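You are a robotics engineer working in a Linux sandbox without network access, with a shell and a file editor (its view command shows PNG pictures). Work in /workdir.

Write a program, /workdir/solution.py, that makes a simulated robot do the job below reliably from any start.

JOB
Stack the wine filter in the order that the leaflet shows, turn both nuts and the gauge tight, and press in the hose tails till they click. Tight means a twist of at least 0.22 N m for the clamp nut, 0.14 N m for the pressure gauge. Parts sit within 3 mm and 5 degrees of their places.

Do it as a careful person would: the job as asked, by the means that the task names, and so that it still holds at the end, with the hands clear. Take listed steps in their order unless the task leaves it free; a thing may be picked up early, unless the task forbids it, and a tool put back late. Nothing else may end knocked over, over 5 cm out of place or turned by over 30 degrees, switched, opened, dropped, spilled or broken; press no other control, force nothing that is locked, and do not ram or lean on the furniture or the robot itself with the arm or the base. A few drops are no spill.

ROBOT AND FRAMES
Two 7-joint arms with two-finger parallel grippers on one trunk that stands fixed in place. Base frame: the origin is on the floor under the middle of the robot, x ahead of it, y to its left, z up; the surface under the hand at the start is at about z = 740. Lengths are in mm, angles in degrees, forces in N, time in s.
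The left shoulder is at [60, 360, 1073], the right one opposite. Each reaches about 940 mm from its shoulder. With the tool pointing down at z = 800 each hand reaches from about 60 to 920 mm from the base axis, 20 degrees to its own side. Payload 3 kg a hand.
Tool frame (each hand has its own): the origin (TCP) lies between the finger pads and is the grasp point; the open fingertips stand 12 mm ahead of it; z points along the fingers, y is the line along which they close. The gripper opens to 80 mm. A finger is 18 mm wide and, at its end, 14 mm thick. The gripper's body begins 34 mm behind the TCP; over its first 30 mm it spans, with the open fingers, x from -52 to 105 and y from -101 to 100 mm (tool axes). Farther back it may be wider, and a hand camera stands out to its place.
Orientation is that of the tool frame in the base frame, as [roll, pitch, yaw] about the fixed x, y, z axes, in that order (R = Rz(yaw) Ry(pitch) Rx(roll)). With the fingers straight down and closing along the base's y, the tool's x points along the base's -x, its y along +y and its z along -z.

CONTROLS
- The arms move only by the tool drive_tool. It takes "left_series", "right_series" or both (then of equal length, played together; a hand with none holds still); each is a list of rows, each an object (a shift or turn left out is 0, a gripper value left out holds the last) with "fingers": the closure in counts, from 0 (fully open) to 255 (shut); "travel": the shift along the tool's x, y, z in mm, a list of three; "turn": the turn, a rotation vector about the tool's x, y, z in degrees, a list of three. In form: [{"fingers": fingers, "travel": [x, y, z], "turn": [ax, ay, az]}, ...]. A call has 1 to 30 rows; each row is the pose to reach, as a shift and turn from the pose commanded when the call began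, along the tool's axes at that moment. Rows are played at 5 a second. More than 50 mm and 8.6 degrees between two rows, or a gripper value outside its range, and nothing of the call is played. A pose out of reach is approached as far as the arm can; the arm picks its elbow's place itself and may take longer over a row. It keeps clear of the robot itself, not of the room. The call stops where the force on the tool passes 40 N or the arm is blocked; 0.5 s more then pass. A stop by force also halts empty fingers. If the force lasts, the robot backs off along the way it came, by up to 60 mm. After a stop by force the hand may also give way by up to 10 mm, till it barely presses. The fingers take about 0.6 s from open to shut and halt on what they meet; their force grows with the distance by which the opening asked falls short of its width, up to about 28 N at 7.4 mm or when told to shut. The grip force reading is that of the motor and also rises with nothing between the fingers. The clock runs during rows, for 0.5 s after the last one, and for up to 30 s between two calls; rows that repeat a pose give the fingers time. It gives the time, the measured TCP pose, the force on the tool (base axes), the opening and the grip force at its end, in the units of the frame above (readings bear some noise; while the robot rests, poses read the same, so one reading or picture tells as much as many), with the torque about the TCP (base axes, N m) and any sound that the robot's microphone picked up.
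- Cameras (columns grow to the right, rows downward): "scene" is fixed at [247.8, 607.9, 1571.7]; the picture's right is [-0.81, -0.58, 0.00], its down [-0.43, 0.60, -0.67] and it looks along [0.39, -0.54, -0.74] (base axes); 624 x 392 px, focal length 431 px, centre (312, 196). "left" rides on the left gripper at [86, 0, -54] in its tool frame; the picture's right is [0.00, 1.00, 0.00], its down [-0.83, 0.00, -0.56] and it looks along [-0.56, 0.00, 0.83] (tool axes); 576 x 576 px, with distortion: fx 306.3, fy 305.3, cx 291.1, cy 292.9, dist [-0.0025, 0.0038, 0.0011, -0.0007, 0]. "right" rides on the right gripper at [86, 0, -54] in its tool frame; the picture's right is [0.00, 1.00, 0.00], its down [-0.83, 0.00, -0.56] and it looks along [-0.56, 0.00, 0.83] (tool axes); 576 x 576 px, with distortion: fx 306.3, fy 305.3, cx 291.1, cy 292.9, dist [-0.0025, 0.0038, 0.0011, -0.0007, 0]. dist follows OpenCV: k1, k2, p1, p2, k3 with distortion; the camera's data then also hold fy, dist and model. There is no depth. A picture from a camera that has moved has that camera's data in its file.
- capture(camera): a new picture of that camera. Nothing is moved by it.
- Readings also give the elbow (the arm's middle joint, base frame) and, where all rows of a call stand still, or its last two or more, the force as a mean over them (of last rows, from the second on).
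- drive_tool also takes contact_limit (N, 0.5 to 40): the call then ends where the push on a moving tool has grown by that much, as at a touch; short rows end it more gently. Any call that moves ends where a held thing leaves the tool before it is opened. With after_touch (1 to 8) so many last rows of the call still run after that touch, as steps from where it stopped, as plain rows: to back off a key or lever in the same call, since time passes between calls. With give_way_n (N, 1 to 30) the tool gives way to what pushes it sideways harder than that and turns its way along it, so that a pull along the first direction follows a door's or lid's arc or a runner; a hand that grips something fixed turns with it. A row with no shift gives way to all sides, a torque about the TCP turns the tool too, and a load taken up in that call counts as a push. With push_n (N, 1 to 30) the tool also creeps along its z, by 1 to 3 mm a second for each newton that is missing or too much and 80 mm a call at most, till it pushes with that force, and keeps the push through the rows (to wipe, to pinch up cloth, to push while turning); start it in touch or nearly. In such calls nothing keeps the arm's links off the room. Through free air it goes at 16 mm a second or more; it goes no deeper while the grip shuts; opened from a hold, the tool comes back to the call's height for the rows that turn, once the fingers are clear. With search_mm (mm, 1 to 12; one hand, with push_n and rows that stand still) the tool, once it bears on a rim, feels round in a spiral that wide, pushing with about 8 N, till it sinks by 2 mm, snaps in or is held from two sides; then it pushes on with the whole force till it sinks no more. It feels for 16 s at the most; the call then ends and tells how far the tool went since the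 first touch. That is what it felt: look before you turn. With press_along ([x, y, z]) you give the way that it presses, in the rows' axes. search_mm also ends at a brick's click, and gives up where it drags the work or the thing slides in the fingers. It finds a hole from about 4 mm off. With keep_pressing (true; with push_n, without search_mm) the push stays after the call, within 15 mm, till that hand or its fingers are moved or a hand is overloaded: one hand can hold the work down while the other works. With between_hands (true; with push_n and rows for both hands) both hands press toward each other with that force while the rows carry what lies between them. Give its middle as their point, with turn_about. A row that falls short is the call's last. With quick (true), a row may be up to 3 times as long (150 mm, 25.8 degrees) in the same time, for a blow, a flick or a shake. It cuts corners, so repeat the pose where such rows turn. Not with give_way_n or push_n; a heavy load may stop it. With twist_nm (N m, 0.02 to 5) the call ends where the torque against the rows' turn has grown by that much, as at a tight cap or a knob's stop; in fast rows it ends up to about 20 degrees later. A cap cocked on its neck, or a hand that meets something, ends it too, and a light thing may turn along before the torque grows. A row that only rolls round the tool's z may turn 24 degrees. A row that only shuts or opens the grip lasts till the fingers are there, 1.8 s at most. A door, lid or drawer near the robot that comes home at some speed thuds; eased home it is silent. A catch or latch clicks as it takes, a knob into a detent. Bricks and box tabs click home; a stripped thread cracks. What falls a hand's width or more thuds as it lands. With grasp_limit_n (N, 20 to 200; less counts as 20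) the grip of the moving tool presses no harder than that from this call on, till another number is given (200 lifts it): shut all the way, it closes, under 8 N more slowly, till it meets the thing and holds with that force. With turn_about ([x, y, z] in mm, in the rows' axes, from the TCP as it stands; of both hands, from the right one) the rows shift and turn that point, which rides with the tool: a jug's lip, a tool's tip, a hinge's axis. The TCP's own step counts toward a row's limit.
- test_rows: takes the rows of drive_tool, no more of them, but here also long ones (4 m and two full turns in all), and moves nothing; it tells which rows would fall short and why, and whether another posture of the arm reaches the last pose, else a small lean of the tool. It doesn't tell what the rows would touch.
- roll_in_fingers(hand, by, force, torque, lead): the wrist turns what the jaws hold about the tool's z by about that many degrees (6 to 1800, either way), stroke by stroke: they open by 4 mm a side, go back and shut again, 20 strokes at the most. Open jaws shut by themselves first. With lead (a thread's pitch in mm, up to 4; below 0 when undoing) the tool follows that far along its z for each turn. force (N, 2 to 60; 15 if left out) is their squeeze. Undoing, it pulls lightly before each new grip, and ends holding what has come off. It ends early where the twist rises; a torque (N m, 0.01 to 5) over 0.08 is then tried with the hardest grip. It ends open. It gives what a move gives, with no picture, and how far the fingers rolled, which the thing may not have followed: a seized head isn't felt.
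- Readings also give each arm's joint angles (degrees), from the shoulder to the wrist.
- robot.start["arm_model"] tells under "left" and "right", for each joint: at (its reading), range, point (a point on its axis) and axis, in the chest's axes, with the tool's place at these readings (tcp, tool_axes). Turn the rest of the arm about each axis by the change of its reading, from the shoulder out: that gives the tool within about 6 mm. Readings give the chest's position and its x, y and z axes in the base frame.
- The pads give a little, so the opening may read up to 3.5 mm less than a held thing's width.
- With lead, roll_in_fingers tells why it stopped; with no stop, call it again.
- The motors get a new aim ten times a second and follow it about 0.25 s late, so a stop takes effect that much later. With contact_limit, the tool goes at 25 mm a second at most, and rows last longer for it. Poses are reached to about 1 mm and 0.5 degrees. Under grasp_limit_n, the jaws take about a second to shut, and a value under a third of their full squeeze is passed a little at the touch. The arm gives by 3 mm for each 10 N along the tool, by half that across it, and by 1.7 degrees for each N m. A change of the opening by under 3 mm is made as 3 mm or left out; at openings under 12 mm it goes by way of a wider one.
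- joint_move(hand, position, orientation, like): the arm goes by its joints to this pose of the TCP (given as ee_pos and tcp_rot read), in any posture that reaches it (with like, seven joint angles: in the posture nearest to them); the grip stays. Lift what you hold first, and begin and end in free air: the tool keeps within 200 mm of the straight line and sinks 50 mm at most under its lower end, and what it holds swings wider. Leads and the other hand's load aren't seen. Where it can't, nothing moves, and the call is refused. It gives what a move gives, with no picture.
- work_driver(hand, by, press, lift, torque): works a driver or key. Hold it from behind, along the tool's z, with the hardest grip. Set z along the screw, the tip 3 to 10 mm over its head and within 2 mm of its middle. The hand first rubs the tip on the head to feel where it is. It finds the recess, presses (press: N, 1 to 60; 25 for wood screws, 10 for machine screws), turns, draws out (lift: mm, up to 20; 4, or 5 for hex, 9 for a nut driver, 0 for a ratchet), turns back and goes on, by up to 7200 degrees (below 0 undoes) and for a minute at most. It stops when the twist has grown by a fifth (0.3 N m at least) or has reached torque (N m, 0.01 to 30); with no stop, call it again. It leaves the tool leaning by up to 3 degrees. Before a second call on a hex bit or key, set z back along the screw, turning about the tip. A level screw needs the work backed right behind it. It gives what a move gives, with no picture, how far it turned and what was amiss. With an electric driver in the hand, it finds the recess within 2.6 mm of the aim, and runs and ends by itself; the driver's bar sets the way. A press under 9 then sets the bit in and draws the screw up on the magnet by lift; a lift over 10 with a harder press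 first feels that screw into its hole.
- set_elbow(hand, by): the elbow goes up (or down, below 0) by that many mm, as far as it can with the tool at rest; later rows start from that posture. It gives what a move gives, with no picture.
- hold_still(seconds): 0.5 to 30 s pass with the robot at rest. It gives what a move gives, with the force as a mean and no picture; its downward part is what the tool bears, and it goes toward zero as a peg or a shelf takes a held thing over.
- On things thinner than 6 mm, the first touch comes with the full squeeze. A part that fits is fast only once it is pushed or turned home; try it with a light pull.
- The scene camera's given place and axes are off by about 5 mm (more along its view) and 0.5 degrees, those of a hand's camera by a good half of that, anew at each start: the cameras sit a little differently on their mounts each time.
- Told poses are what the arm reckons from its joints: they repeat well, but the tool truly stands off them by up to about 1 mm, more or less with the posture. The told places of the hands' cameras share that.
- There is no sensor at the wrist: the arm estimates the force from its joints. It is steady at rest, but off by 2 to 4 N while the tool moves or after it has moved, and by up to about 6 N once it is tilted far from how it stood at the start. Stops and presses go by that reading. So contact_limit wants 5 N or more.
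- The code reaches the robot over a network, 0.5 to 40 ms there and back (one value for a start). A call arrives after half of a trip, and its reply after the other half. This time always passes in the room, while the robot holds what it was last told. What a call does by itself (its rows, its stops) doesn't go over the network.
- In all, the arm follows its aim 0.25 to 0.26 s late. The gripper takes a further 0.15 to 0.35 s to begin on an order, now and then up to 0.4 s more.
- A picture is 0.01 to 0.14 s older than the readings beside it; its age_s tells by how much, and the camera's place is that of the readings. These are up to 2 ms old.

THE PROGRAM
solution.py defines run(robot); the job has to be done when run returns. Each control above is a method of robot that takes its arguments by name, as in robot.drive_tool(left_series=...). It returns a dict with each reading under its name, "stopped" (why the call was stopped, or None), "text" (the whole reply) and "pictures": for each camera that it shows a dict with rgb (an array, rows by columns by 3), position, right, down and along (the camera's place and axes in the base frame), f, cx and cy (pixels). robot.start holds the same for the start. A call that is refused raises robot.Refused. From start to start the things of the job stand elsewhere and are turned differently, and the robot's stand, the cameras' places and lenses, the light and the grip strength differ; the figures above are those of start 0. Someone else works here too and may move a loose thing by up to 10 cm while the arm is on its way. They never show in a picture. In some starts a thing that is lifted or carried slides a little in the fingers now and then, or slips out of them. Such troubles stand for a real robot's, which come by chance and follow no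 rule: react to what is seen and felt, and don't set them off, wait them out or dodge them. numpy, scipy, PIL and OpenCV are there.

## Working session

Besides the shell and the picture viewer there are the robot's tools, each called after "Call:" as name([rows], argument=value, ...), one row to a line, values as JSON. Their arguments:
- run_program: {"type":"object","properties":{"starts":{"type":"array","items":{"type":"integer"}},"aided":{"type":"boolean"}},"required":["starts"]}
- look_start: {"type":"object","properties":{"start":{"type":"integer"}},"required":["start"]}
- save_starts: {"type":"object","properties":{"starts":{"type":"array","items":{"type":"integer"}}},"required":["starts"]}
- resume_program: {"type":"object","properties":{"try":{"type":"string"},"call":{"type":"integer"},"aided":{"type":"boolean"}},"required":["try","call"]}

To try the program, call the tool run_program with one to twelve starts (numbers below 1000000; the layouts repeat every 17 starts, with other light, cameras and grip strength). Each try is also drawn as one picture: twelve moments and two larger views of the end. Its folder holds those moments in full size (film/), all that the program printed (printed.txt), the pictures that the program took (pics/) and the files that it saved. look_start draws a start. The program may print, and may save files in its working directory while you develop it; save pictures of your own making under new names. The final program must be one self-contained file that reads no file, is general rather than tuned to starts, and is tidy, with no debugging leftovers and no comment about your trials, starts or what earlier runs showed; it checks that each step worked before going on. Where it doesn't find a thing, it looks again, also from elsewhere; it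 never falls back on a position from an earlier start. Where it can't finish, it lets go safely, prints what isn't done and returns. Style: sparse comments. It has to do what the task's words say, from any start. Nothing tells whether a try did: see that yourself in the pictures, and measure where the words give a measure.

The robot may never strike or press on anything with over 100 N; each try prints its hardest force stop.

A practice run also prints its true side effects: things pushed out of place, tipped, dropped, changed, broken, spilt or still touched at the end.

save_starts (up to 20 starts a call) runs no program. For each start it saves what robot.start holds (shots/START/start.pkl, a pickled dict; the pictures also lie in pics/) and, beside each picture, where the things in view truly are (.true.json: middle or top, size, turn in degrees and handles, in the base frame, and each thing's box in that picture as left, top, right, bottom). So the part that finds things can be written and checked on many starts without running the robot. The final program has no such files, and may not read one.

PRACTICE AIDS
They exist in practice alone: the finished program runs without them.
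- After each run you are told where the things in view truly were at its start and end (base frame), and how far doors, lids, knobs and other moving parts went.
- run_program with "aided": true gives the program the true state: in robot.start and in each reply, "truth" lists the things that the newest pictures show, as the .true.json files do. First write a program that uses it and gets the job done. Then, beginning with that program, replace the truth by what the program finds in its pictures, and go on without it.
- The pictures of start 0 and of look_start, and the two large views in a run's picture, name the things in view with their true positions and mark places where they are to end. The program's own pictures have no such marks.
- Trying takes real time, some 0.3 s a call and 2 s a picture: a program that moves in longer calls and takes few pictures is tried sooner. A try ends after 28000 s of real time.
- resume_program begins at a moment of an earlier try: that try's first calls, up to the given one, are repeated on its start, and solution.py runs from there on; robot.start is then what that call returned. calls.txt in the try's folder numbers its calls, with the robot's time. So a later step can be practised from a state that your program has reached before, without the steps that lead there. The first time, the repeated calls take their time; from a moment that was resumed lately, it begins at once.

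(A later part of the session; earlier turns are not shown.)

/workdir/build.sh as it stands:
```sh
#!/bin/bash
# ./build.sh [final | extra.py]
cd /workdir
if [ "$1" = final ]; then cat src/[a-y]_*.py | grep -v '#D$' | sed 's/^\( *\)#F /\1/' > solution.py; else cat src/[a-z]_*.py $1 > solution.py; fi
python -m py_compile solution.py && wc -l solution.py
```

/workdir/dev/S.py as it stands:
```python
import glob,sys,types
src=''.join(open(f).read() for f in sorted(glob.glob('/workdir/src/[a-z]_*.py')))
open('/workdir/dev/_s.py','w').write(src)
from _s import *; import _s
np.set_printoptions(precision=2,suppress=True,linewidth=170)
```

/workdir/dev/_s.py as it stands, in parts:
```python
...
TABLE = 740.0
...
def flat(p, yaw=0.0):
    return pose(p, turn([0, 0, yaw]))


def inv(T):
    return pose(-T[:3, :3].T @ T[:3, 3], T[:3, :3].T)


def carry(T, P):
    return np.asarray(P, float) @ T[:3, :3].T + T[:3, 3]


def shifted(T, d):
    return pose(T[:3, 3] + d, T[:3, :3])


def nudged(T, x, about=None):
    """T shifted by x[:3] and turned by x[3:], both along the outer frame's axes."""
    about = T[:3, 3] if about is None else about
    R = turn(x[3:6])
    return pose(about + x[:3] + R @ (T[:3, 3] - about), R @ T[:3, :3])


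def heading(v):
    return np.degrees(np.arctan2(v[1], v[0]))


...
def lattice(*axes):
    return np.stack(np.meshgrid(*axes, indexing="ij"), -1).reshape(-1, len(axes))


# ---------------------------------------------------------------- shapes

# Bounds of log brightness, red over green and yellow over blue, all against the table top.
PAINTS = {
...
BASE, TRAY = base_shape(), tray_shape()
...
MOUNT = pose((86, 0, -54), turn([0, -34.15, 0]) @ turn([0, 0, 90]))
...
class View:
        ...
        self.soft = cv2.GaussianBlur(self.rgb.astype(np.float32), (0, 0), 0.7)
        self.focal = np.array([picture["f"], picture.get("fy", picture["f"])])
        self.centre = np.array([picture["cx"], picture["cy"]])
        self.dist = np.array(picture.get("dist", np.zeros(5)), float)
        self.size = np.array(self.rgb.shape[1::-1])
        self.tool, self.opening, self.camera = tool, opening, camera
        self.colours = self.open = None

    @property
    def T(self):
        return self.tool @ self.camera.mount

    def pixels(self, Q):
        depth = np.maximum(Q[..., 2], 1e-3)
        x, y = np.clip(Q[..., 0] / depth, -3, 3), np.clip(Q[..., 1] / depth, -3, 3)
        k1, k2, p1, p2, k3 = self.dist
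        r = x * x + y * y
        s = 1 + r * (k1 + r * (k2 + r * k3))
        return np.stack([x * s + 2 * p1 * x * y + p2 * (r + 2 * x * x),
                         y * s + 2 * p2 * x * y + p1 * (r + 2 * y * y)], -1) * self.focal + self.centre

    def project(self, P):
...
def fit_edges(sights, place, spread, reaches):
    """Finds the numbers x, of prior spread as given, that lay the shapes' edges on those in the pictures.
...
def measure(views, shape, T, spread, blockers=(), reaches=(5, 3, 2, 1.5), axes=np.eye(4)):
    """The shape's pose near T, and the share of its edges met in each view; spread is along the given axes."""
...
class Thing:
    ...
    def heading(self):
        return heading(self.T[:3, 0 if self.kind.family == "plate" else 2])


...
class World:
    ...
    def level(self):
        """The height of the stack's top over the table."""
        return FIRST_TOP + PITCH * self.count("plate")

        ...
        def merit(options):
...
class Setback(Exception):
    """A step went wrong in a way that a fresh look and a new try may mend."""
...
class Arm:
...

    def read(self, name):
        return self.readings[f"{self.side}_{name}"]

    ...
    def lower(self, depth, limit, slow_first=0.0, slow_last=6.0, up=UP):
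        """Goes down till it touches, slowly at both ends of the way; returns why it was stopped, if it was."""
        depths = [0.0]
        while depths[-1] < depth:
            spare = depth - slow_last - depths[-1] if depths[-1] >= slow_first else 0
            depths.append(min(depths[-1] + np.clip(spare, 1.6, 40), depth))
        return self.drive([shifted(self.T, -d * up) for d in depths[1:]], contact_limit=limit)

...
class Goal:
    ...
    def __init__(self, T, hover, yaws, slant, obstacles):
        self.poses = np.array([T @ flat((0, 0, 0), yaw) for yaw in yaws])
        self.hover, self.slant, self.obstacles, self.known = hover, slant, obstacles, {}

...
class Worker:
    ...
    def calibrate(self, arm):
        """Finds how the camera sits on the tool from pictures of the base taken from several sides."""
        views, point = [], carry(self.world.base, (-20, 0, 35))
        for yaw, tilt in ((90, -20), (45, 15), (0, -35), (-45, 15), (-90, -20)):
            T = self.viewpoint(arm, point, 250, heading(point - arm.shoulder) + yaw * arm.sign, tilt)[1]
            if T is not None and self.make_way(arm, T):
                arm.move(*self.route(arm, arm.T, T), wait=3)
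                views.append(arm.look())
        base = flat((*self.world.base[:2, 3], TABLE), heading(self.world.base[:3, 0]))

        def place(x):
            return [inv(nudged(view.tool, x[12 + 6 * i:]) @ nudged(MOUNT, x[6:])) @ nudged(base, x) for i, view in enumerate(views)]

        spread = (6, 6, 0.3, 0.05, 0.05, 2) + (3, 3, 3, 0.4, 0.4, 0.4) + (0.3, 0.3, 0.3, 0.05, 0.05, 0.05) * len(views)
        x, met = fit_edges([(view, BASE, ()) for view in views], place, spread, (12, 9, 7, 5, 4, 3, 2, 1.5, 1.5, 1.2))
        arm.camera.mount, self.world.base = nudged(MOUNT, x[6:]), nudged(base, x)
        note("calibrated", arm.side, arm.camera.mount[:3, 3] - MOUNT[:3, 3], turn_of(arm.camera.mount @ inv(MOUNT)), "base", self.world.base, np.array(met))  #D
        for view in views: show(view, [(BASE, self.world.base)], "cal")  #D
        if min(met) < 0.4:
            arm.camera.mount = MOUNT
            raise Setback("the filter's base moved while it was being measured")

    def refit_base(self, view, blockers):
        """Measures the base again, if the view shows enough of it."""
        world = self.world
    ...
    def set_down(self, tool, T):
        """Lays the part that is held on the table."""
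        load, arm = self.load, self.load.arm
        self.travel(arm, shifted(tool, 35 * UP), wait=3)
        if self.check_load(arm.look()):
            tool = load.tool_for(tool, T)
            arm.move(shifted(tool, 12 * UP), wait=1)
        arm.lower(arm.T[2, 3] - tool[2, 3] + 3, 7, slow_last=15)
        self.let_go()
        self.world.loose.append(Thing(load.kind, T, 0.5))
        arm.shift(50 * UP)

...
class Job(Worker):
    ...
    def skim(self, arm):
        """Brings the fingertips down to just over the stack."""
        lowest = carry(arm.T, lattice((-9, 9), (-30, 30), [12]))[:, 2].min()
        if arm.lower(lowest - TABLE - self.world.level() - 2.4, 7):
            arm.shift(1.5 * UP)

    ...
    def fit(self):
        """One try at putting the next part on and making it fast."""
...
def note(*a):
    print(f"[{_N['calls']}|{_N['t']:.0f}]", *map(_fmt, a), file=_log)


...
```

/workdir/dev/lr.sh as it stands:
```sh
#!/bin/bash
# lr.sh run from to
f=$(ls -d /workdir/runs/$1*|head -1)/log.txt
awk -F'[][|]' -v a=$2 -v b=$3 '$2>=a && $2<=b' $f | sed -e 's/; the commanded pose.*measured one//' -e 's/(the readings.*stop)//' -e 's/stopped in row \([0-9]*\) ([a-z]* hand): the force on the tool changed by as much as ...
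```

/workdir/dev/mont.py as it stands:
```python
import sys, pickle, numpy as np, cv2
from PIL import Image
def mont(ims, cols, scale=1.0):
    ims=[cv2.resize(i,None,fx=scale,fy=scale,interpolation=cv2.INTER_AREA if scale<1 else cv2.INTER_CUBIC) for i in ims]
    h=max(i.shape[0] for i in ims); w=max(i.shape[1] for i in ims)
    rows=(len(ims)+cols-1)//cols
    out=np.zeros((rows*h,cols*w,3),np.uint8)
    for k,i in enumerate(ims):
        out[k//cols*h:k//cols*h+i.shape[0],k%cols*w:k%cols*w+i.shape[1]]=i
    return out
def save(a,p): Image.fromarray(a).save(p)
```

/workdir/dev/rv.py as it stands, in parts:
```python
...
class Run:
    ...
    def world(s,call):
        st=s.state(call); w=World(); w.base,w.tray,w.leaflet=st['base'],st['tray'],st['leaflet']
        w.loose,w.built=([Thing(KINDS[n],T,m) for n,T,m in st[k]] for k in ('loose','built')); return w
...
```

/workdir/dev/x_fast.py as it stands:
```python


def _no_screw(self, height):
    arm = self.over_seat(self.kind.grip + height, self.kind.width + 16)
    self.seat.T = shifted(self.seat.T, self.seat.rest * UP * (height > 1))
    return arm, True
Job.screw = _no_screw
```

```bash
cd /workdir; ls -d runs/024*; for r in runs/024*; do echo $r; grep calibrated $r/log.txt | cut -c1-220; done
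```

```text
runs/024_start138
runs/024_start139
runs/024_start141
runs/024_start142
runs/024_start143
runs/024_start144
runs/024_start145
runs/024_start147
runs/024_start148
runs/024_start149
runs/024_start150
runs/024_start151
runs/024_start138
[35|53] calibrated left [-2.38 -0.88  1.44] [-0.23 -0.23 -0.05] base [663.72 150.3  739.8 ]r[-0.01 -0.01 -0.02] [0.87 0.81 0.82 0.81 0.78]
[51|75] calibrated right [ 0.32  2.11 -0.88] [-0.03 -0.33  0.25] base [663.33 150.09 740.03]r[ 0.   -0.    0.18] [0.8  0.77 0.8  0.79 0.8 ]
runs/024_start139
[35|54] calibrated left [-1.39  0.93 -2.29] [-0.05 -0.19  0.07] base [613.18 100.09 739.91]r[ 0.01 -0.   -0.07] [0.77 0.79 0.68 0.81 0.78]
[51|77] calibrated right [-0.55 -0.8   0.5 ] [-0.21 -0.29 -0.01] base [613.23 100.12 739.98]r[0. 0. 0.] [0.85 0.89 0.77 0.8  0.82]
runs/024_start141
[33|47] calibrated left [-2.92 -2.04  2.52] [-0.13 -0.07  0.17] base [659.05 153.96 740.  ]r[-0.01 -0.    0.32] [0.24 0.25 0.2  0.24 0.25]
[72|109] calibrated left [-3.13 -2.16  2.67] [-0.08 -0.14  0.26] base [659.62 153.33 740.  ]r[-0.01 -0.01  0.61] [0.21 0.26 0.21 0.23 0.27]
[109|165] calibrated left [-2.58 -3.53  3.38] [-0.33 -0.23 -0.21] base [658.89 153.63 740.01]r[-0.    0.    0.68] [0.23 0.28 0.23 0.22 0.24]
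runs/024_start142
[33|46] calibrated left [ 0.99 -0.52 -4.82] [-0.27  0.07  0.2 ] base [612.94  -0.24 740.06]r[-0.01 -0.   -0.02] [0.86 0.84 0.77 0.77 0.82]
[49|70] calibrated right [ 3.94 -0.37 -3.7 ] [-0.07 -0.15 -0.14] base [612.92  -0.06 739.82]r[-0.01  0.01  0.08] [0.79 0.84 0.7  0.77 0.8 ]
runs/024_start143
[33|46] calibrated left [ 2.13 -6.61 -0.53] [-0.31 -0.22  0.13] base [612.98 -50.17 739.9 ]r[ 0.    0.   -0.14] [0.81 0.83 0.72 0.82 0.8 ]
[51|78] calibrated right [-2.    1.05  2.42] [ 0.08 -0.08 -0.03] base [613.28 -49.87 740.05]r[-0.    0.    0.08] [0.79 0.83 0.7  0.8  0.78]
runs/024_start144
[33|45] calibrated left [ 2.76  2.65 -1.66] [-0.14 -0.22  0.04] base [613.25 150.09 740.21]r[ 0.02  0.01 -0.1 ] [0.77 0.8  0.69 0.79 0.72]
[50|70] calibrated right [-4.56  0.63  0.65] [-0.08 -0.3  -0.24] base [613.24 149.99 740.06]r[ 0.01  0.01 -0.14] [0.73 0.79 0.66 0.75 0.75]
runs/024_start145
[33|46] calibrated left [-0.86 -2.67 -0.28] [ 0.01 -0.21  0.14] base [663.2   50.43 739.84]r[-0.01 -0.01 -0.  ] [0.84 0.8  0.76 0.79 0.77]
[49|69] calibrated right [0.54 2.75 1.38] [-0.14 -0.08 -0.13] base [663.19  49.74 739.9 ]r[ 0.   -0.   -0.05] [0.86 0.85 0.78 0.81 0.81]
runs/024_start147
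[33|45] calibrated left [ 2.88 -1.3  -1.37] [ 0.23 -0.17 -0.05] base [612.71 149.93 739.76]r[ 0.01  0.   -0.07] [0.83 0.79 0.79 0.79 0.75]
[49|68] calibrated right [-0.95  0.52  5.14] [ 0.26 -0.09  0.3 ] base [613.07 150.45 740.02]r[0.   0.01 0.07] [0.81 0.83 0.67 0.76 0.78]
runs/024_start148
[35|53] calibrated left [ 0.2  -1.65 -3.53] [ 0.15 -0.34 -0.1 ] base [612.87  99.59 740.  ]r[ 0.01  0.   -0.08] [0.87 0.78 0.79 0.8  0.79]
[51|76] calibrated right [-1.25  1.96 -0.31] [ 0.02 -0.13  0.  ] base [613.43 100.39 739.67]r[ 0.02 -0.04  0.12] [0.85 0.86 0.76 0.78 0.83]
runs/024_start149
[35|54] calibrated left [-0.66  2.78  3.03] [ 0.02  0.03 -0.3 ] base [611.81  99.09 740.09]r[ 0.01 -0.   -0.17] [0.05 0.14 0.79 0.78 0.71]
[74|118] calibrated left [-0.89  2.67  2.89] [ 0.04  0.1  -0.32] base [611.67  99.15 740.08]r[ 0.01  0.01 -0.13] [0.06 0.15 0.8  0.8  0.73]
[114|187] calibrated left [-1.66  3.73  3.14] [-0.    0.23 -0.36] base [613.22  99.09 739.96]r[-0.   -0.01 -0.17] [0.13 0.15 0.78 0.81 0.73]
runs/024_start150
[33|44] calibrated left [-2.97  0.59 -1.97] [ 0.13 -0.15 -0.04] base [613.12 200.14 739.8 ]r[ 0.01 -0.   -0.1 ] [0.84 0.77 0.78 0.78 0.71]
[49|65] calibrated right [-1.46  2.23 -1.17] [-0.44 -0.09 -0.08] base [612.4  200.36 739.97]r[ 0.    0.   -0.11] [0.78 0.8  0.76 0.69 0.76]
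runs/024_start151
[33|45] calibrated left [ 2.39 -1.42 -0.89] [-0.01 -0.08  0.06] base [613.06 200.02 739.92]r[-0.   -0.01 -0.08] [0.86 0.8  0.8  0.78 0.72]
[49|66] calibrated right [-3.82 -1.71  0.05] [0.3  0.01 0.05] base [613.43 199.05 739.95]r[-0.03 -0.   -0.05] [0.81 0.85 0.81 0.77 0.8 ]
```

```bash
cd /workdir; cat dev/h4.py dev/rv.py dev/m.py; f=runs/024_start148*; grep -n "40 N\|passed\|blocked" $f/log.txt | cut -c1-300 | head
```

```text
from rv import *
import _s,time
_s._log=sys.stdout; _s.show=lambda *a,**k:None
class R: start={}
for name in ('023_start128','023_start129','023_start122','023_start130'):
    r=Run(name); caps=[int(l.split()[0]) for l in open(r.d+'/calls.txt') if 'capture' in l]
    for l in r.log:
        if 'calibrated' in l:
            print(l[:150]); c=int(l[1:].split('|')[0]); vs=iter([r.view(k) for k in [k for k in caps if k<=c][-5:]])
            j=Job(R); j.world=r.world(100); arm=j.arms['right' in l]; j.make_way=lambda *a:True; j.route=lambda *a:[]; arm.move=lambda *a,**k:None; arm.look=lambda:next(vs)
            j.viewpoint=lambda *a:(0,np.eye(4)); type(arm).T=np.eye(4)
            j.calibrate(arm)
import sys,re,glob,json,pickle; sys.path.insert(0,'/workdir/dev')
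from S import *
from PIL import Image
class Run:
    def __init__(s,name):
        s.d=glob.glob(f'/workdir/runs/{name}*')[0]; s.log=open(s.d+'/log.txt').read().splitlines()
        s.states={int(re.search(r'state_(\d+)',f).group(1)):f for f in glob.glob(s.d+'/state_*.pkl')}
    def state(s,call):
        k=max([c for c in s.states if c<=call] or [min(s.states)]); return pickle.load(open(s.states[k],'rb'))
    def world(s,call):
        st=s.state(call); w=World(); w.base,w.tray,w.leaflet=st['base'],st['tray'],st['leaflet']
        w.loose,w.built=([Thing(KINDS[n],T,m) for n,T,m in st[k]] for k in ('loose','built')); return w
    def view(s,call):
        caps=[int(l.split()[0]) for l in open(s.d+'/calls.txt') if 'capture' in l]
        f=sorted((f for f in glob.glob(f'{s.d}/pics/*.png') if '/000_' not in f),key=lambda f:int(f.split('/')[-1].split('_')[0]))[caps.index(call)]; side=f[:-4].split('_')[-1]; p=json.load(open(f[:-4]+'.json')); p['rgb']=np.array(Image.open(f).convert('RGB'))
        for l in s.log:
            m=re.match(r'\[(\d+)\|\d+\]     \. (.) .*?\[([-\d. ]+)\]y([-\d.]+)l\[([-\d. ]+)\].* w ([-\d.]+)',l)
            if m and int(m.group(1))<=call and m.group(2)==side[0]: last=m
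        tool=pose(np.array(last.group(3).split(),float),turn(np.r_[np.array(last.group(5).split(),float),0])@upright(float(last.group(4))))
        c=Camera(); c.mount,c.table=s.state(call)['cams'][side=='right']
        return View(p,tool,float(last.group(6)),c)
def crop(view,items,size=600,blockers=()):
    uvs=[view.project(carry(T,view.visible_edges(sh,T,list(blockers))[:,:3])) for sh,T in items]
    uv=np.vstack(uvs); c=(uv.min(0)+uv.max(0))/2; k=size/((uv.max(0)-uv.min(0)).max()+30)
    M=np.array([[-k,0,size/2+k*c[0]],[0,-k,size/2+k*c[1]]]); im=cv2.warpAffine((255*(view.rgb/255.)**0.7).astype(np.uint8),M,(size,size),flags=cv2.INTER_CUBIC)
    for i,u in enumerate(uvs):
        for q in u@M[:,:2].T+M[:,2]: cv2.circle(im,(int(q[0]*16),int(q[1]*16)),16,[(255,0,255),(0,255,255),(255,255,0)][i%3],-1,cv2.LINE_AA,4)
    return im
def out(ims,cols=3,name='a'):
    ims=list(ims); ims+= [np.zeros_like(ims[0])]*(-len(ims)%cols)
    Image.fromarray(np.vstack([np.hstack(ims[i:i+cols]) for i in range(0,len(ims),cols)])).save(f'/workdir/view/{name}.png')
import sys,glob,re; sys.path.insert(0,'/workdir/dev')
from mont import *
d=glob.glob(f'/workdir/runs/{sys.argv[1]}*')[0]; pat=sys.argv[2] if len(sys.argv)>2 else ''; sc=float(sys.argv[3]) if len(sys.argv)>3 else 0.8
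fs=[f for f in sorted(glob.glob(d+'/v*.jpg')) if re.search(pat,f.split('/')[-1])]
save(mont([np.array(Image.open(f)) for f in fs[-30:]],min(len(fs),int(1900/480/sc)),sc),'/workdir/view/a.png'); print(len(fs))
77:[72|126]     . r drive 9  {'contact_limit': 7} [398.4  39.2 752.7]y37.7l[ 0.4  -0.19] F [1.5 0.3 1.4] [ 0.07  0.   -0.02] w 45.70 16.80 q [ 31  33  16 129 -25  20  30] stopped in row 7 (right hand): the force on the tool passed its limit at 40 N (the readings are from after the stop); the command
```

```bash
cd /workdir; python dev/m.py 024_start141 '_33_cal' 0.75; cp view/a.png view/b.png;  python dev/m.py 024_start149 '_35_cal' 0.75; dev/lr.sh 024_start148 55 80 260
```

```text
5
5
[55|104] . r test_ 16 [ 399.5 -520.2 1060. ]y-0.0l[0.2 0.2] F [0.5 0.1 0.6] w 79.90 0.10 q [-30 -30 5 150 3 60 -27] {'every row is in reach': ''}
[56|104] . r test_ 13 [ 399.5 -520.2 1060. ]y-0.0l[0.2 0.2] F [0.5 0.1 0.6] w 79.90 0.10 q [-30 -30 5 150 3 60 -27] {'every row is in reach': ''}
[57|108] . r drive 15 48 [ 618.3 -204.4 878.2]y74.8l[-0.12 -0.07] F [0.8 0.2 0.1] w 65.20 0.00 q [ -3 22 19 121 -12 38 -51] 
[59|111] . r drive 4 48 [ 616.3 -202.4 805.9]y75.3l[-0.15 -0.17] F [-0.4 -0.4 1.5] w 65.20 0.00 q [ -1 31 16 120 -16 30 -48] 
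[60|111] sized white disc [ 616.09 -202.41 759.12] slope 0.42 [0.76 0.88]
[60|111] laid [ 616.09 -202.4 759.11] [0.75 0.86]
[61|112] . r drive 2 [ 616.1 -202.7 788.5]y74.8l[0.32 0.02] F [ 0.5 0.4 -0.5] w 65.20 0.00 q [ -1 33 15 120 -17 29 -48] 
[62|113] . r drive 2 [ 616.4 -202.5 783.5]y74.8l[0.32 0.02] F [-0.6 -0.7 0.4] w 65.20 0.00 q [ 0 34 15 120 -17 28 -47] 
[63|115] . r drive 3 {'contact_limit': 8} [ 616.1 -202. 763.8]y74.8l[0.32 0.02] F [1.2 0.1 1. ] w 65.20 0.20 q [ 0 37 14 119 -18 27 -47] 
[64|116] . r drive 1 118 [ 616. -202. 763.8]y74.8l[0.32 0.02] F [1.1 0.2 1. ] w 45.70 17.30 q [ 0 37 14 119 -18 27 -47] 
[65|116] . r test_ 13 [ 616. -202. 763.8]y74.8l[0.32 0.02] F [1.1 0.2 1. ] w 45.70 17.30 q [ 0 37 14 119 -18 27 -47] {'every row is in reach': ''}
[66|120] . r drive 15 [612.6 101.1 953.7]y37.7l[-0.26 0.18] F [0.9 0.1 0.7] w 45.70 16.90 q [ 25 39 19 82 -14 62 9] 
[67|120] in hand [-0.44 -0.19 0.23] [ 0.03 -0.48 -0. ] 0.55 0 9
[67|120] base [613.83 99.97 739.56]r[-0.04 -0.04 0.18] moved [ 0.4 -0.42 -0.11] [0.87] 319.30
[68|120] . r test_ 10 [612.6 101.1 953.7]y37.7l[-0.26 0.18] F [0.9 0.1 0.7] w 45.70 16.90 q [ 25 39 19 82 -14 62 9] {'every row is in reach': ''}
[69|123] . r drive 13 [401.4 39.9 794.8]y37.7l[-0.22 -0.04] F [-0.6 0. 1.5] w 45.70 16.60 q [ 30 27 18 130 -20 25 26] 
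[70|123] in hand [-1.31 -0.03 0.43] [0.01 0.6 0. ] 0.64 0 9
[71|124] . r drive 2 [398.3 39.1 758.7]y37.8l[ 0.4 -0.19] F [ 0.4 -0.3 0.6] w 45.70 17.60 q [ 30 32 16 130 -25 20 30] 
[72|126] . r drive 9 {'contact_limit': 7} [398.4 39.2 752.7]y37.7l[ 0.4 -0.19] F [1.5 0.3 1.4] w 45.70 16.80 q [ 31 33 16 129 -25 20 30] stopped in row 7 (right hand): the force on the tool passed its limit at 40 N 
[73|127] . r drive 1 80 [398.4 39.2 752.6]y37.8l[ 0.4 -0.19] F [1. 0.4 1.2] w 54.70 0.00 q [ 31 33 16 129 -25 20 30] 
[74|128] . r drive 2 [398.5 39.7 802.2]y37.7l[ 0.46 -0.27] F [ 1.6 -0.1 0.6] w 54.70 0.10 q [ 27 26 20 132 -21 25 27] 
[75|132] . r drive 18 [ 400.2 -519.6 1061.4]y0.1l[-0.2 0.1] F [ 1.6 0. -0.8] w 54.70 0.10 q [-13 -30 -11 150 -7 60 -20] 
```

View /workdir/view/b.png

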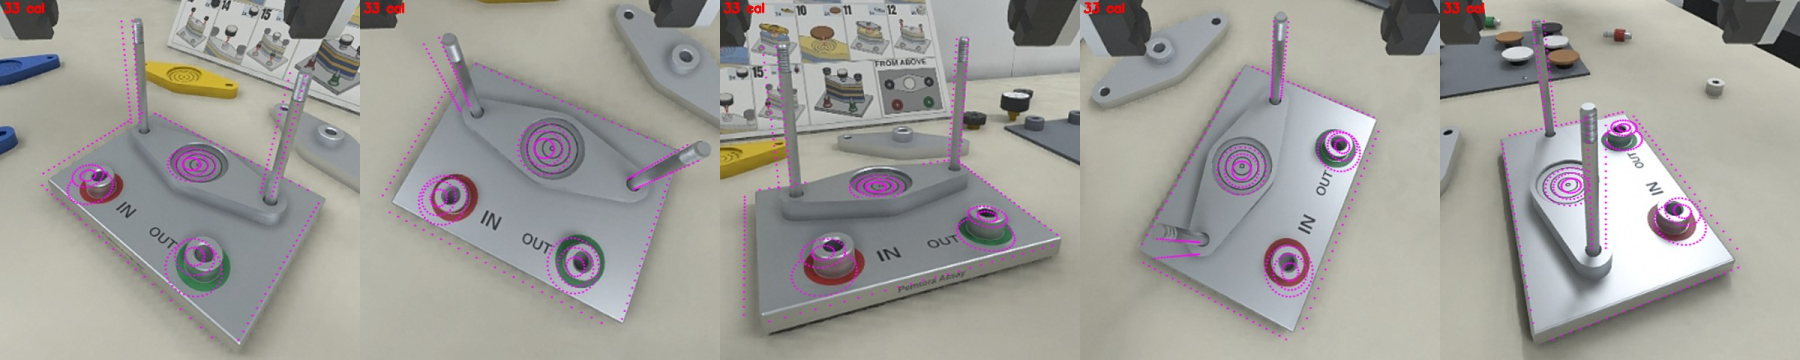

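View /workdir/view/a.png

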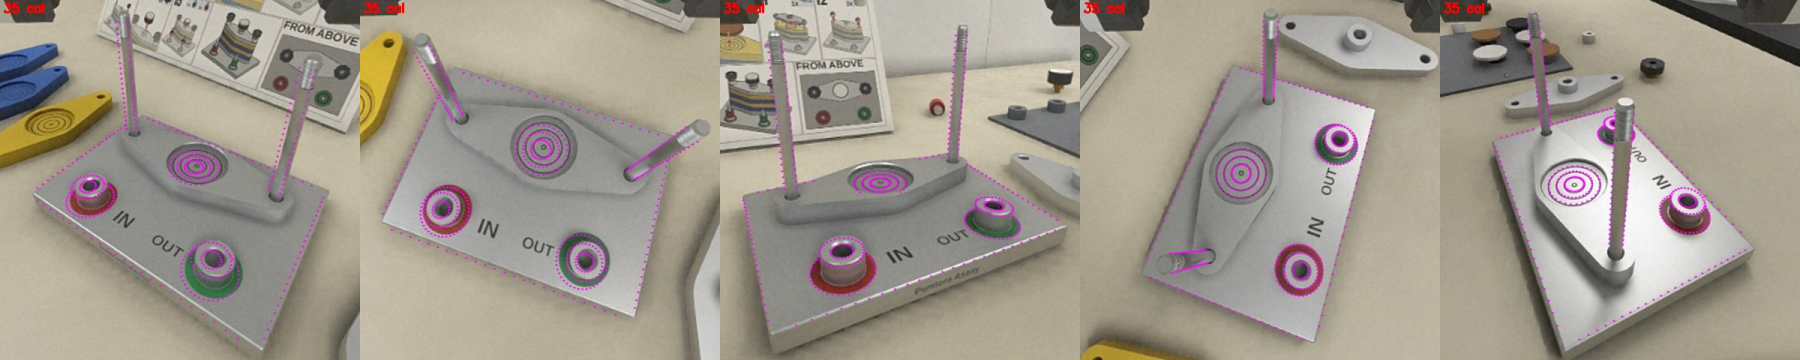

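```bash
cd /workdir; grep -n "def calibrate" -A32 /tmp/src_023/f_job.py | cut -c1-200; ls runs/024_start148; cat runs/024_start148/printed.txt | tail -5; cat dev/S.py
```

```text
104:    def calibrate(self, arm):
105-        """Finds how the camera sits on the tool from pictures of the base taken from several sides."""
106-        views, point = [], carry(self.world.base, (-20, 0, 35))
107-        for yaw, tilt in ((90, -20), (45, 15), (0, -35), (-45, 15), (-90, -20)):
108-            T = self.viewpoint(arm, point, 250, heading(point - arm.shoulder) + yaw * arm.sign, tilt)[1]
109-            if T is not None:
110-                self.park(self.arms[arm is self.left])
111-                arm.move(*self.route(arm, arm.T, T), wait=3)
112-                views.append(arm.look())
113-        for reaches in ((12, 9, 7, 5), (4, 3, 2, 1.5, 1.5, 1.2)):
114-            mount, base = arm.camera.mount, self.world.base
115-            x, met = fit_edges([(view, BASE, ()) for view in views],
116-                               lambda x: [inv(view.tool @ nudged(mount, x[6:])) @ nudged(base, x) for view in views],
117-                               (5, 5, 1, 0.15, 0.15, 1.5, 2.5, 2.5, 2.5, 0.4, 0.4, 0.4), reaches)
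118-            arm.camera.mount, self.world.base = nudged(mount, x[6:]), nudged(base, x)
119-        note("calibrated", arm.side, arm.camera.mount[:3, 3] - MOUNT[:3, 3], turn_of(arm.camera.mount @ inv(MOUNT)), "base", self.world.base, np.array(met))  #D
120-        for view in views: show(view, [(BASE, self.world.base)], "cal")  #D
121-        if min(met) < 0.4:
122-            arm.camera.mount = MOUNT
123-            raise Setback("the filter's base moved while it was being measured")
124-
125-    def refit_base(self, view, blockers):
126-        """Measures the base again, if the view shows enough of it."""
127-        world = self.world
128-        for again in (False, True):
129-            start, camera = flat(world.base[:3, 3], heading(world.base[:3, 0])), inv(view.T)
130-            sight = (view, BASE, world.filter_parts()[1:] + blockers)
131-            in_sight = view.visible_edges(BASE, start, sight[2])[:, 6].sum()
132-            if in_sight < 50:
133-                note("  base not in sight", in_sight)  #D
134-                return
135-            x, met = fit_edges([sight], lambda x: [camera @ nudged(start, x)], (2, 2, 0.6, 0.12, 0.12, 0.7), (7, 5, 3, 2, 1.5, 1.5))
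136-            note("  base", nudged(start, x), "moved", x[:3], np.array(met), in_sight)  #D
calls.txt
film
film.png
log.txt
pics
printed.txt
solution.py
state_51.pkl
v001_35_cal.jpg
v002_35_cal.jpg
v003_35_cal.jpg
v004_35_cal.jpg
v005_35_cal.jpg
v006_51_cal.jpg
v007_51_cal.jpg
v008_51_cal.jpg
v009_51_cal.jpg
v010_51_cal.jpg
v011_60_pick.jpg
v012_67_hover.jpg
v013_70_hover.jpg
    if crowding(load.arm, shifted(load.tool_for(tool, goal.T), 2.5 * UP), load.width, world.obstacles()) == np.inf:
                                                      ^^^^^^
AttributeError: 'Goal' object has no attribute 'T'

Not done: white disc, blue plate, white disc, yellow plate, black disc, blue plate, brown disc, yellow plate, brown disc, head plate, spacer, spacer, nut, nut, gauge, red tail, green tail
import glob,sys,types
src=''.join(open(f).read() for f in sorted(glob.glob('/workdir/src/[a-z]_*.py')))
open('/workdir/dev/_s.py','w').write(src)
from _s import *; import _s
np.set_printoptions(precision=2,suppress=True,linewidth=170)
```

```bash
cd /workdir; python - <<'E'
import re
p='src/f_job.py'; s=open(p).read()
a=s.index('        base = flat((*self.world.base[:2, 3], TABLE), heading(self.world.base[:3, 0]))\n')
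b=s.index('        note("calibrated"')
s=s[:a]+'''        base = flat((*self.world.base[:2, 3], TABLE), heading(self.world.base[:3, 0]))
        rows = [np.c_[np.diag([0.1, 0.1, 3, 0.3, 0.3, 0.3]), np.zeros(6)]]
        for view in views:
            T, met = first_good((measure([view], BASE, shifted(base, d), (5, 5, 4, 0.3, 0.3, 1.5), reaches=(9, 6, 4, 3, 2, 1.5))
                                 for d in sorted(lattice((0, -6, 6), (0, -6, 6), (0, -5, 5)), key=norm)), lambda fit: fit[1][0], 0.6)
            rows.append(met[0] * np.c_[np.eye(3), -view.tool[:3, :3], T[:3, 3] - base[:3, 3]])
        rough = np.linalg.lstsq(np.vstack(rows)[:, :6], np.vstack(rows)[:, 6], rcond=None)[0]
        base, mount = shifted(base, rough[:3] * (1, 1, 0)), shifted(arm.camera.mount, rough[3:])

        def place(x):
            return [inv(nudged(view.tool, x[12 + 6 * i:]) @ nudged(mount, x[6:])) @ nudged(base, x) for i, view in enumerate(views)]

        spread = (6, 6, 0.3, 0.05, 0.05, 2) + (3, 3, 3, 0.4, 0.4, 0.4) + (0.3, 0.3, 0.3, 0.05, 0.05, 0.05) * len(views)
        x, met = fit_edges([(view, BASE, ()) for view in views], place, spread, (7, 5, 4, 3, 3, 2, 1.5, 1.5, 1.2))
        arm.camera.mount, self.world.base = nudged(mount, x[6:]), nudged(base, x)
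'''+s[b:]
s=s.replace('''        views, point = [], carry(self.world.base, (-20, 0, 35))
''','''        views, point, arm.camera.mount = [], carry(self.world.base, (-20, 0, 35)), MOUNT
''').replace('shifted(arm.camera.mount, rough[3:])','shifted(MOUNT, rough[3:])')
s=s.replace('''            arm.camera.mount = MOUNT
            raise Setback("the filter's base moved while it was being measured")''','''            raise Setback("the views of the filter's base don't agree")''')
# set_down: keep the fingertips off the table
s=s.replace('''        arm.lower(arm.T[2, 3] - tool[2, 3] + 3, 7, slow_last=15)
''','''        arm.lower(min(arm.T[2, 3] - tool[2, 3] + 3, arm.lowest - TABLE - 1.5), 7, slow_last=15)
''')
s=s.replace('''        lowest = carry(arm.T, lattice((-9, 9), (-30, 30), [12]))[:, 2].min()
        if arm.lower(lowest - TABLE - self.world.level() - 2.4, 7):''','''        if arm.lower(arm.lowest - TABLE - self.world.level() - 2.4, 7):''')
open(p,'w').write(s)
p='src/e_arm.py'; s=open(p).read()
s=s.replace('''    def read(self, name):''','''    @property
    def lowest(self):
        """The height of the fingertips."""
        return carry(self.T, lattice((-9, 9), np.array([-1, 1]) * (self.opening / 2 + 7), [12]))[:, 2].min()

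    def read(self, name):''')
s=s.replace("self.hover, self.slant, self.obstacles, self.known = hover, slant, obstacles, {}","self.T, self.hover, self.slant, self.obstacles, self.known = T, hover, slant, obstacles, {}")
open(p,'w').write(s)
p='src/a_core.py'; s=open(p).read()
s=s.replace('''

# ---------------------------------------------------------------- shapes''','''

def first_good(tries, merit, enough):
    """The first of the tries that is good enough, or else the best."""
    made = []
    for result in tries:
        made.append(result)
        if merit(result) > enough:
            break
    return max(made, key=merit)


# ---------------------------------------------------------------- shapes''')
open(p,'w').write(s)
E
cat > dev/h4.py <<'E'
from rv import *
import _s,time
_s._log=sys.stdout; _s.show=lambda *a,**k:None
class R: start={}
for name in sys.argv[1:]:
    r=Run(name); caps=[int(l.split()[0]) for l in open(r.d+'/calls.txt') if 'capture' in l]
    if not r.states: r.states={1:glob.glob('/workdir/runs/024_start148/state*')[0]}
    for l in [l for l in r.log if 'calibrated' in l][:2]:
            print(name,l[:150]); c=int(l[1:].split('|')[0]); vs=[r.view(k) for k in [k for k in caps if k<=c][-5:]]
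            j=Job(R); j.world=r.world(100); arm=j.arms['right' in l]; j.make_way=lambda *a:True; j.route=lambda *a:[]; arm.move=lambda *a,**k:None
            for v in vs: v.camera=arm.camera
            it=iter(vs); arm.look=lambda:next(it)
            b=np.array(re.search(r'base \[([^]]*)',l).group(1).split(),float); j.world.base=flat(b+np.r_[np.random.randn(2)*3,0],np.random.randn())
            j.viewpoint=lambda *a:(0,np.eye(4)); type(arm).T=np.eye(4); t=time.time()
            try: j.calibrate(arm)
            except Setback as e: print(e)
            print('   ',round(time.time()-t,1))
E
cd dev; python h4.py 024_start141 024_start149 024_start143 024_start147 024_start144 024_start142 2>&1 | cut -c1-200
```

```text
024_start141 [33|47] calibrated left [-2.92 -2.04  2.52] [-0.13 -0.07  0.17] base [659.05 153.96 740.  ]r[-0.01 -0.    0.32] [0.24 0.25 0.2  0.24 0.25]
[0|0] calibrated left [ 1.71  0.2  -5.65] [ 0.04 -0.47  0.27] base [663.03 149.89 739.96]r[ 0.   -0.   -0.01] [0.88 0.78 0.8  0.81 0.76]
    0.8
024_start141 [72|109] calibrated left [-3.13 -2.16  2.67] [-0.08 -0.14  0.26] base [659.62 153.33 740.  ]r[-0.01 -0.01  0.61] [0.21 0.26 0.21 0.23 0.27]
[0|0] calibrated left [ 1.81 -0.15 -5.61] [ 0.05 -0.45  0.2 ] base [663.01 149.74 739.9 ]r[ 0.01 -0.    0.11] [0.86 0.77 0.81 0.81 0.76]
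    0.6
024_start149 [35|54] calibrated left [-0.66  2.78  3.03] [ 0.02  0.03 -0.3 ] base [611.81  99.09 740.09]r[ 0.01 -0.   -0.17] [0.05 0.14 0.79 0.78 0.71]
[0|0] calibrated left [-1.6   4.05  3.54] [-0.05  0.19 -0.31] base [613.53  99.34 740.  ]r[-0.01 -0.03 -0.22] [0.84 0.78 0.79 0.8  0.8 ]
    1.1
024_start149 [74|118] calibrated left [-0.89  2.67  2.89] [ 0.04  0.1  -0.32] base [611.67  99.15 740.08]r[ 0.01  0.01 -0.13] [0.06 0.15 0.8  0.8  0.73]
[0|0] calibrated left [-1.56  3.79  3.7 ] [-0.08  0.15 -0.42] base [613.55  99.34 740.03]r[-0.02 -0.02 -0.1 ] [0.83 0.78 0.79 0.81 0.8 ]
    1.1
024_start143 [33|46] calibrated left [ 2.13 -6.61 -0.53] [-0.31 -0.22  0.13] base [612.98 -50.17 739.9 ]r[ 0.    0.   -0.14] [0.81 0.83 0.72 0.82 0.8 ]
[0|0] calibrated left [ 2.1  -6.74 -0.55] [-0.33 -0.22  0.1 ] base [612.99 -50.17 739.9 ]r[ 0.01  0.01 -0.11] [0.81 0.84 0.72 0.82 0.8 ]
    1.2
024_start143 [51|78] calibrated right [-2.    1.05  2.42] [ 0.08 -0.08 -0.03] base [613.28 -49.87 740.05]r[-0.    0.    0.08] [0.79 0.83 0.7  0.8  0.78]
[0|0] calibrated right [-2.04  0.97  2.42] [ 0.07 -0.07 -0.06] base [613.29 -49.85 740.04]r[0.   0.   0.11] [0.79 0.83 0.7  0.8  0.78]
    0.7
024_start147 [33|45] calibrated left [ 2.88 -1.3  -1.37] [ 0.23 -0.17 -0.05] base [612.71 149.93 739.76]r[ 0.01  0.   -0.07] [0.83 0.79 0.79 0.79 0.75]
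[0|0] calibrated left [ 2.88 -1.37 -1.38] [ 0.23 -0.17 -0.07] base [612.7  149.93 739.76]r[ 0.01  0.01 -0.05] [0.83 0.79 0.79 0.79 0.75]
    0.9
024_start147 [49|68] calibrated right [-0.95  0.52  5.14] [ 0.26 -0.09  0.3 ] base [613.07 150.45 740.02]r[0.   0.01 0.07] [0.81 0.83 0.67 0.76 0.78]
[0|0] calibrated right [-0.92  0.38  5.24] [ 0.25 -0.11  0.25] base [613.08 150.46 739.99]r[0.   0.01 0.11] [0.81 0.83 0.67 0.76 0.78]
    0.7
024_start144 [33|45] calibrated left [ 2.76  2.65 -1.66] [-0.14 -0.22  0.04] base [613.25 150.09 740.21]r[ 0.02  0.01 -0.1 ] [0.77 0.8  0.69 0.79 0.72]
[0|0] calibrated left [ 2.77  2.75 -1.7 ] [-0.13 -0.22  0.05] base [613.27 150.1  740.23]r[ 0.02  0.01 -0.13] [0.77 0.8  0.68 0.79 0.72]
    1.0
024_start144 [50|70] calibrated right [-4.56  0.63  0.65] [-0.08 -0.3  -0.24] base [613.24 149.99 740.06]r[ 0.01  0.01 -0.14] [0.73 0.79 0.66 0.75 0.75]
[0|0] calibrated right [-4.73  0.54  0.57] [-0.08 -0.26 -0.28] base [613.25 150.02 740.07]r[ 0.01  0.01 -0.09] [0.73 0.79 0.66 0.75 0.74]
    1.4
024_start142 [33|46] calibrated left [ 0.99 -0.52 -4.82] [-0.27  0.07  0.2 ] base [612.94  -0.24 740.06]r[-0.01 -0.   -0.02] [0.86 0.84 0.77 0.77 0.82]
[0|0] calibrated left [ 0.99 -0.58 -4.89] [-0.28  0.08  0.19] base [612.93  -0.24 740.08]r[-0.01 -0.01 -0.  ] [0.86 0.84 0.77 0.77 0.82]
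    0.7
024_start142 [49|70] calibrated right [ 3.94 -0.37 -3.7 ] [-0.07 -0.15 -0.14] base [612.92  -0.06 739.82]r[-0.01  0.01  0.08] [0.79 0.84 0.7  0.77 0.8 ]
[0|0] calibrated right [ 3.96 -0.42 -3.75] [-0.07 -0.15 -0.16] base [612.92  -0.05 739.84]r[-0.    0.    0.11] [0.79 0.85 0.7  0.77 0.8 ]
    1.8
```

```bash
cd /workdir; ./build.sh dev/x_fast.py
```

```text
1876 solution.py
```

Call:
run_program(starts=[156,162,158,166])

```text
start 156: the program ran to its end; ended at 1008 s after 601 calls; force stops 0; side effects: none; picture: runs/025_start156/film.png
truly, at the start (base frame, mm): white filter disc middle [551.0, -235.0, 759.0], turned -90.0 degrees; blue filter plate middle [686.0, 463.0, 747.0], turned 1.0 degrees; white filter disc middle [621.0, -193.0, 759.0], turned -94.0 degrees; yellow filter plate middle [436.0, 287.0, 747.0], turned -103.0 degrees; black filter disc middle [551.0, -305.0, 759.0], turned -90.0 degrees; blue filter plate middle [626.0, 292.0, 747.0], turned -27.0 degrees; brown filter disc middle [555.0, -163.0, 759.0], turned -86.0 degrees; yellow filter plate middle [768.0, 616.0, 747.0], turned -148.0 degrees; brown filter disc middle [621.0, -267.0, 759.0], turned -92.0 degrees; head plate middle [554.0, -52.0, 753.0], turned -8.0 degrees; spacer middle [718.0, 4.0, 748.0], turned 41.0 degrees; spacer middle [331.0, -75.0, 748.0], turned -62.0 degrees; clamp nut middle [839.0, -131.0, 750.0], turned 106.0 degrees; clamp nut middle [447.0, -287.0, 750.0], turned 65.0 degrees; pressure gauge middle [684.0, -350.0, 759.0], turned 1.0 degrees; red hose tail middle [850.0, -278.0, 751.0], turned -137.0 degrees
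truly, at the end (base frame, mm): blue filter plate middle [613.0, 100.0, 779.0], turned -90.0 degrees; yellow filter plate middle [613.0, 100.0, 824.0], turned -90.0 degrees; blue filter plate middle [613.0, 100.0, 809.0], turned -90.0 degrees; yellow filter plate middle [613.0, 100.0, 794.0], turned 90.0 degrees; head plate middle [613.0, 100.0, 845.0], turned 90.0 degrees; spacer middle [613.0, 165.0, 854.0], turned 55.0 degrees; spacer middle [613.0, 35.0, 854.0], turned 13.0 degrees; clamp nut middle [613.0, 165.0, 879.0], turned 139.0 degrees; pressure gauge middle [613.0, 100.0, 873.0], turned 9.0 degrees; red hose tail middle [548.0, 152.0, 784.0], turned 133.0 degrees; green hose tail middle [916.0, -68.0, 751.0], turned -165.0 degrees
the yellow plate has moved; looking again
the fingers missed the green tail; looking again
there is no way to get at the green tail; looking again
there is no way to get at the green tail; looking again
there is no way to get at the green tail; looking again
there is no way to get at the green tail; looking again
there is no way to get at the green tail; looking again
there is no way to get at the green tail; looking again
there is no way to get at the green tail; looking again
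there is no way to get at the green tail; looking again
there is no way to get at the green tail; looking again
there is no way to get at the green tail; looking again
there is no way to get at the green tail; giving up
Not done: green tail

start 162: the program ran to its end; ended at 832 s after 583 calls; force stops 0; side effects: none; picture: runs/025_start162/film.png
truly, at the start (base frame, mm): white filter disc middle [595.0, -287.0, 759.0], turned -90.0 degrees; blue filter plate middle [648.0, 382.0, 747.0], turned -5.0 degrees; white filter disc middle [670.0, -252.0, 759.0], turned -96.0 degrees; yellow filter plate middle [684.0, 200.0, 747.0], turned -176.0 degrees; black filter disc middle [601.0, -355.0, 759.0], turned -90.0 degrees; blue filter plate middle [674.0, 282.0, 747.0], turned -3.0 degrees; brown filter disc middle [601.0, -215.0, 759.0], turned -90.0 degrees; yellow filter plate middle [667.0, 579.0, 747.0], turned -143.0 degrees; brown filter disc middle [664.0, -320.0, 759.0], turned -90.0 degrees; head plate middle [547.0, -137.0, 753.0], turned -180.0 degrees; spacer middle [742.0, -69.0, 748.0], turned 126.0 degrees; spacer middle [864.0, -227.0, 748.0], turned -6.0 degrees; clamp nut middle [414.0, -79.0, 750.0], turned 71.0 degrees; clamp nut middle [678.0, -416.0, 750.0], turned 81.0 degrees; pressure gauge middle [749.0, -453.0, 759.0], turned 168.0 degrees; red hose tail middle [940.0, -272.0, 751.0], turned -57.0 degrees
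truly, at the end (base frame, mm): blue filter plate middle [664.0, 50.0, 779.0], turned -90.0 degrees; yellow filter plate middle [663.0, 49.0, 824.0], turned 90.0 degrees; blue filter plate middle [663.0, 50.0, 809.0], turned -90.0 degrees; yellow filter plate middle [664.0, 50.0, 794.0], turned 90.0 degrees; head plate middle [663.0, 50.0, 845.0], turned -90.0 degrees; spacer middle [663.0, 115.0, 854.0], turned 51.0 degrees; spacer middle [663.0, -15.0, 854.0], turned 68.0 degrees; clamp nut middle [663.0, -15.0, 879.0], turned 132.0 degrees; clamp nut middle [663.0, 115.0, 879.0], turned 14.0 degrees; pressure gauge middle [663.0, 50.0, 873.0], turned -169.0 degrees; red hose tail middle [598.0, 102.0, 784.0], turned -100.0 degrees; green hose tail middle [598.0, -2.0, 784.0], turned -113.0 degrees
the nut has moved; looking again
the red tail isn't where it was; looking again
The filter is assembled.

start 158: the program ran to its end; ended at 726 s after 535 calls; force stops 1, the hardest at 40 N; side effects: none; picture: runs/025_start158/film.png
truly, at the start (base frame, mm): white filter disc middle [600.0, -180.0, 759.0], turned -93.0 degrees; blue filter plate middle [654.0, 489.0, 747.0], turned -19.0 degrees; white filter disc middle [664.0, -150.0, 759.0], turned -90.0 degrees; yellow filter plate middle [806.0, 280.0, 747.0], turned -77.0 degrees; black filter disc middle [594.0, -251.0, 759.0], turned -90.0 degrees; blue filter plate middle [516.0, 356.0, 747.0], turned -15.0 degrees; brown filter disc middle [601.0, -115.0, 759.0], turned -90.0 degrees; yellow filter plate middle [711.0, 698.0, 747.0], turned 35.0 degrees; brown filter disc middle [667.0, -227.0, 759.0], turned -94.0 degrees; head plate middle [788.0, 80.0, 753.0],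 turned -116.0 degrees; spacer middle [433.0, 25.0, 748.0], turned -19.0 degrees; spacer middle [735.0, -285.0, 753.0], turned 59.0 degrees; clamp nut middle [928.0, -207.0, 750.0], turned 62.0 degrees; clamp nut middle [829.0, -44.0, 750.0], turned 76.0 degrees; pressure gauge middle [840.0, -118.0, 759.0], turned -172.0 degrees; red hose tail middle [484.0, -194.0, 751.0], turned -31.0 degrees
truly, at the end (base frame, mm): blue filter plate middle [663.0, 150.0, 779.0], turned -90.0 degrees; yellow filter plate middle [663.0, 150.0, 824.0], turned -90.0 degrees; blue filter plate middle [663.0, 150.0, 809.0], turned 90.0 degrees; yellow filter plate middle [663.0, 150.0, 794.0], turned -90.0 degrees; head plate middle [663.0, 150.0, 845.0], turned -90.0 degrees; spacer middle [663.0, 215.0, 854.0], turned 39.0 degrees; spacer middle [662.0, 85.0, 854.0], turned 67.0 degrees; clamp nut middle [663.0, 85.0, 879.0], turned -170.0 degrees; clamp nut middle [663.0, 215.0, 879.0], turned 60.0 degrees; pressure gauge middle [663.0, 150.0, 873.0], turned -136.0 degrees
the left arm was stopped: stopped in row 12 (left hand): the held thing left the tool; the commanded pose is now the measured one; looking again
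The filter is assembled.

start 166: the program ran to its end; ended at 925 s after 685 calls; force stops 1, the hardest at 40 N; side effects: none; picture: runs/025_start166/film.png
truly, at the start (base frame, mm): white filter disc middle [551.0, -235.0, 759.0], turned -90.0 degrees; blue filter plate middle [658.0, 429.0, 747.0], turned -1.0 degrees; white filter disc middle [622.0, -196.0, 759.0], turned -95.0 degrees; yellow filter plate middle [597.0, 265.0, 747.0], turned -7.0 degrees; black filter disc middle [551.0, -305.0, 759.0], turned -90.0 degrees; blue filter plate middle [613.0, 351.0, 747.0], turned 2.0 degrees; brown filter disc middle [549.0, -173.0, 759.0], turned -90.0 degrees; yellow filter plate middle [543.0, 562.0, 747.0], turned 148.0 degrees; brown filter disc middle [614.0, -270.0, 759.0], turned -90.0 degrees; head plate middle [557.0, -58.0, 753.0], turned 2.0 degrees; spacer middle [650.0, -347.0, 751.0], turned -112.0 degrees; spacer middle [458.0, -215.0, 748.0], turned -90.0 degrees; clamp nut middle [430.0, -67.0, 750.0], turned 157.0 degrees; clamp nut middle [591.0, -447.0, 750.0], turned -6.0 degrees; pressure gauge middle [828.0, -345.0, 759.0], turned 55.0 degrees; red hose tail middle [816.0, -82.0, 751.0], turned -27.0 degrees
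truly, at the end (base frame, mm): blue filter plate middle [613.0, 100.0, 809.0], turned -90.0 degrees; yellow filter plate middle [613.0, 100.0, 824.0], turned -90.0 degrees; blue filter plate middle [613.0, 100.0, 779.0], turned -90.0 degrees; yellow filter plate middle [612.0, 100.0, 794.0], turned 90.0 degrees; head plate middle [613.0, 100.0, 845.0], turned 90.0 degrees; spacer middle [612.0, 35.0, 854.0], turned 161.0 degrees; spacer middle [612.0, 165.0, 854.0], turned -9.0 degrees; clamp nut middle [613.0, 165.0, 879.0], turned -143.0 degrees; pressure gauge middle [613.0, 100.0, 873.0], turned 63.0 degrees; red hose tail middle [548.0, 152.0, 784.0], turned 167.0 degrees; green hose tail middle [548.0, 48.0, 784.0], turned -179.0 degrees
the blue plate has moved; looking again
the left arm was stopped: stopped in row 4 (left hand): the held thing left the tool; the commanded pose is now the measured one; looking again
the left arm was stopped: stopped in row 4 (left hand): the held thing left the tool; the commanded pose is now the measured one; looking again
the spacer won't go on; looking again
The filter is assembled.
```

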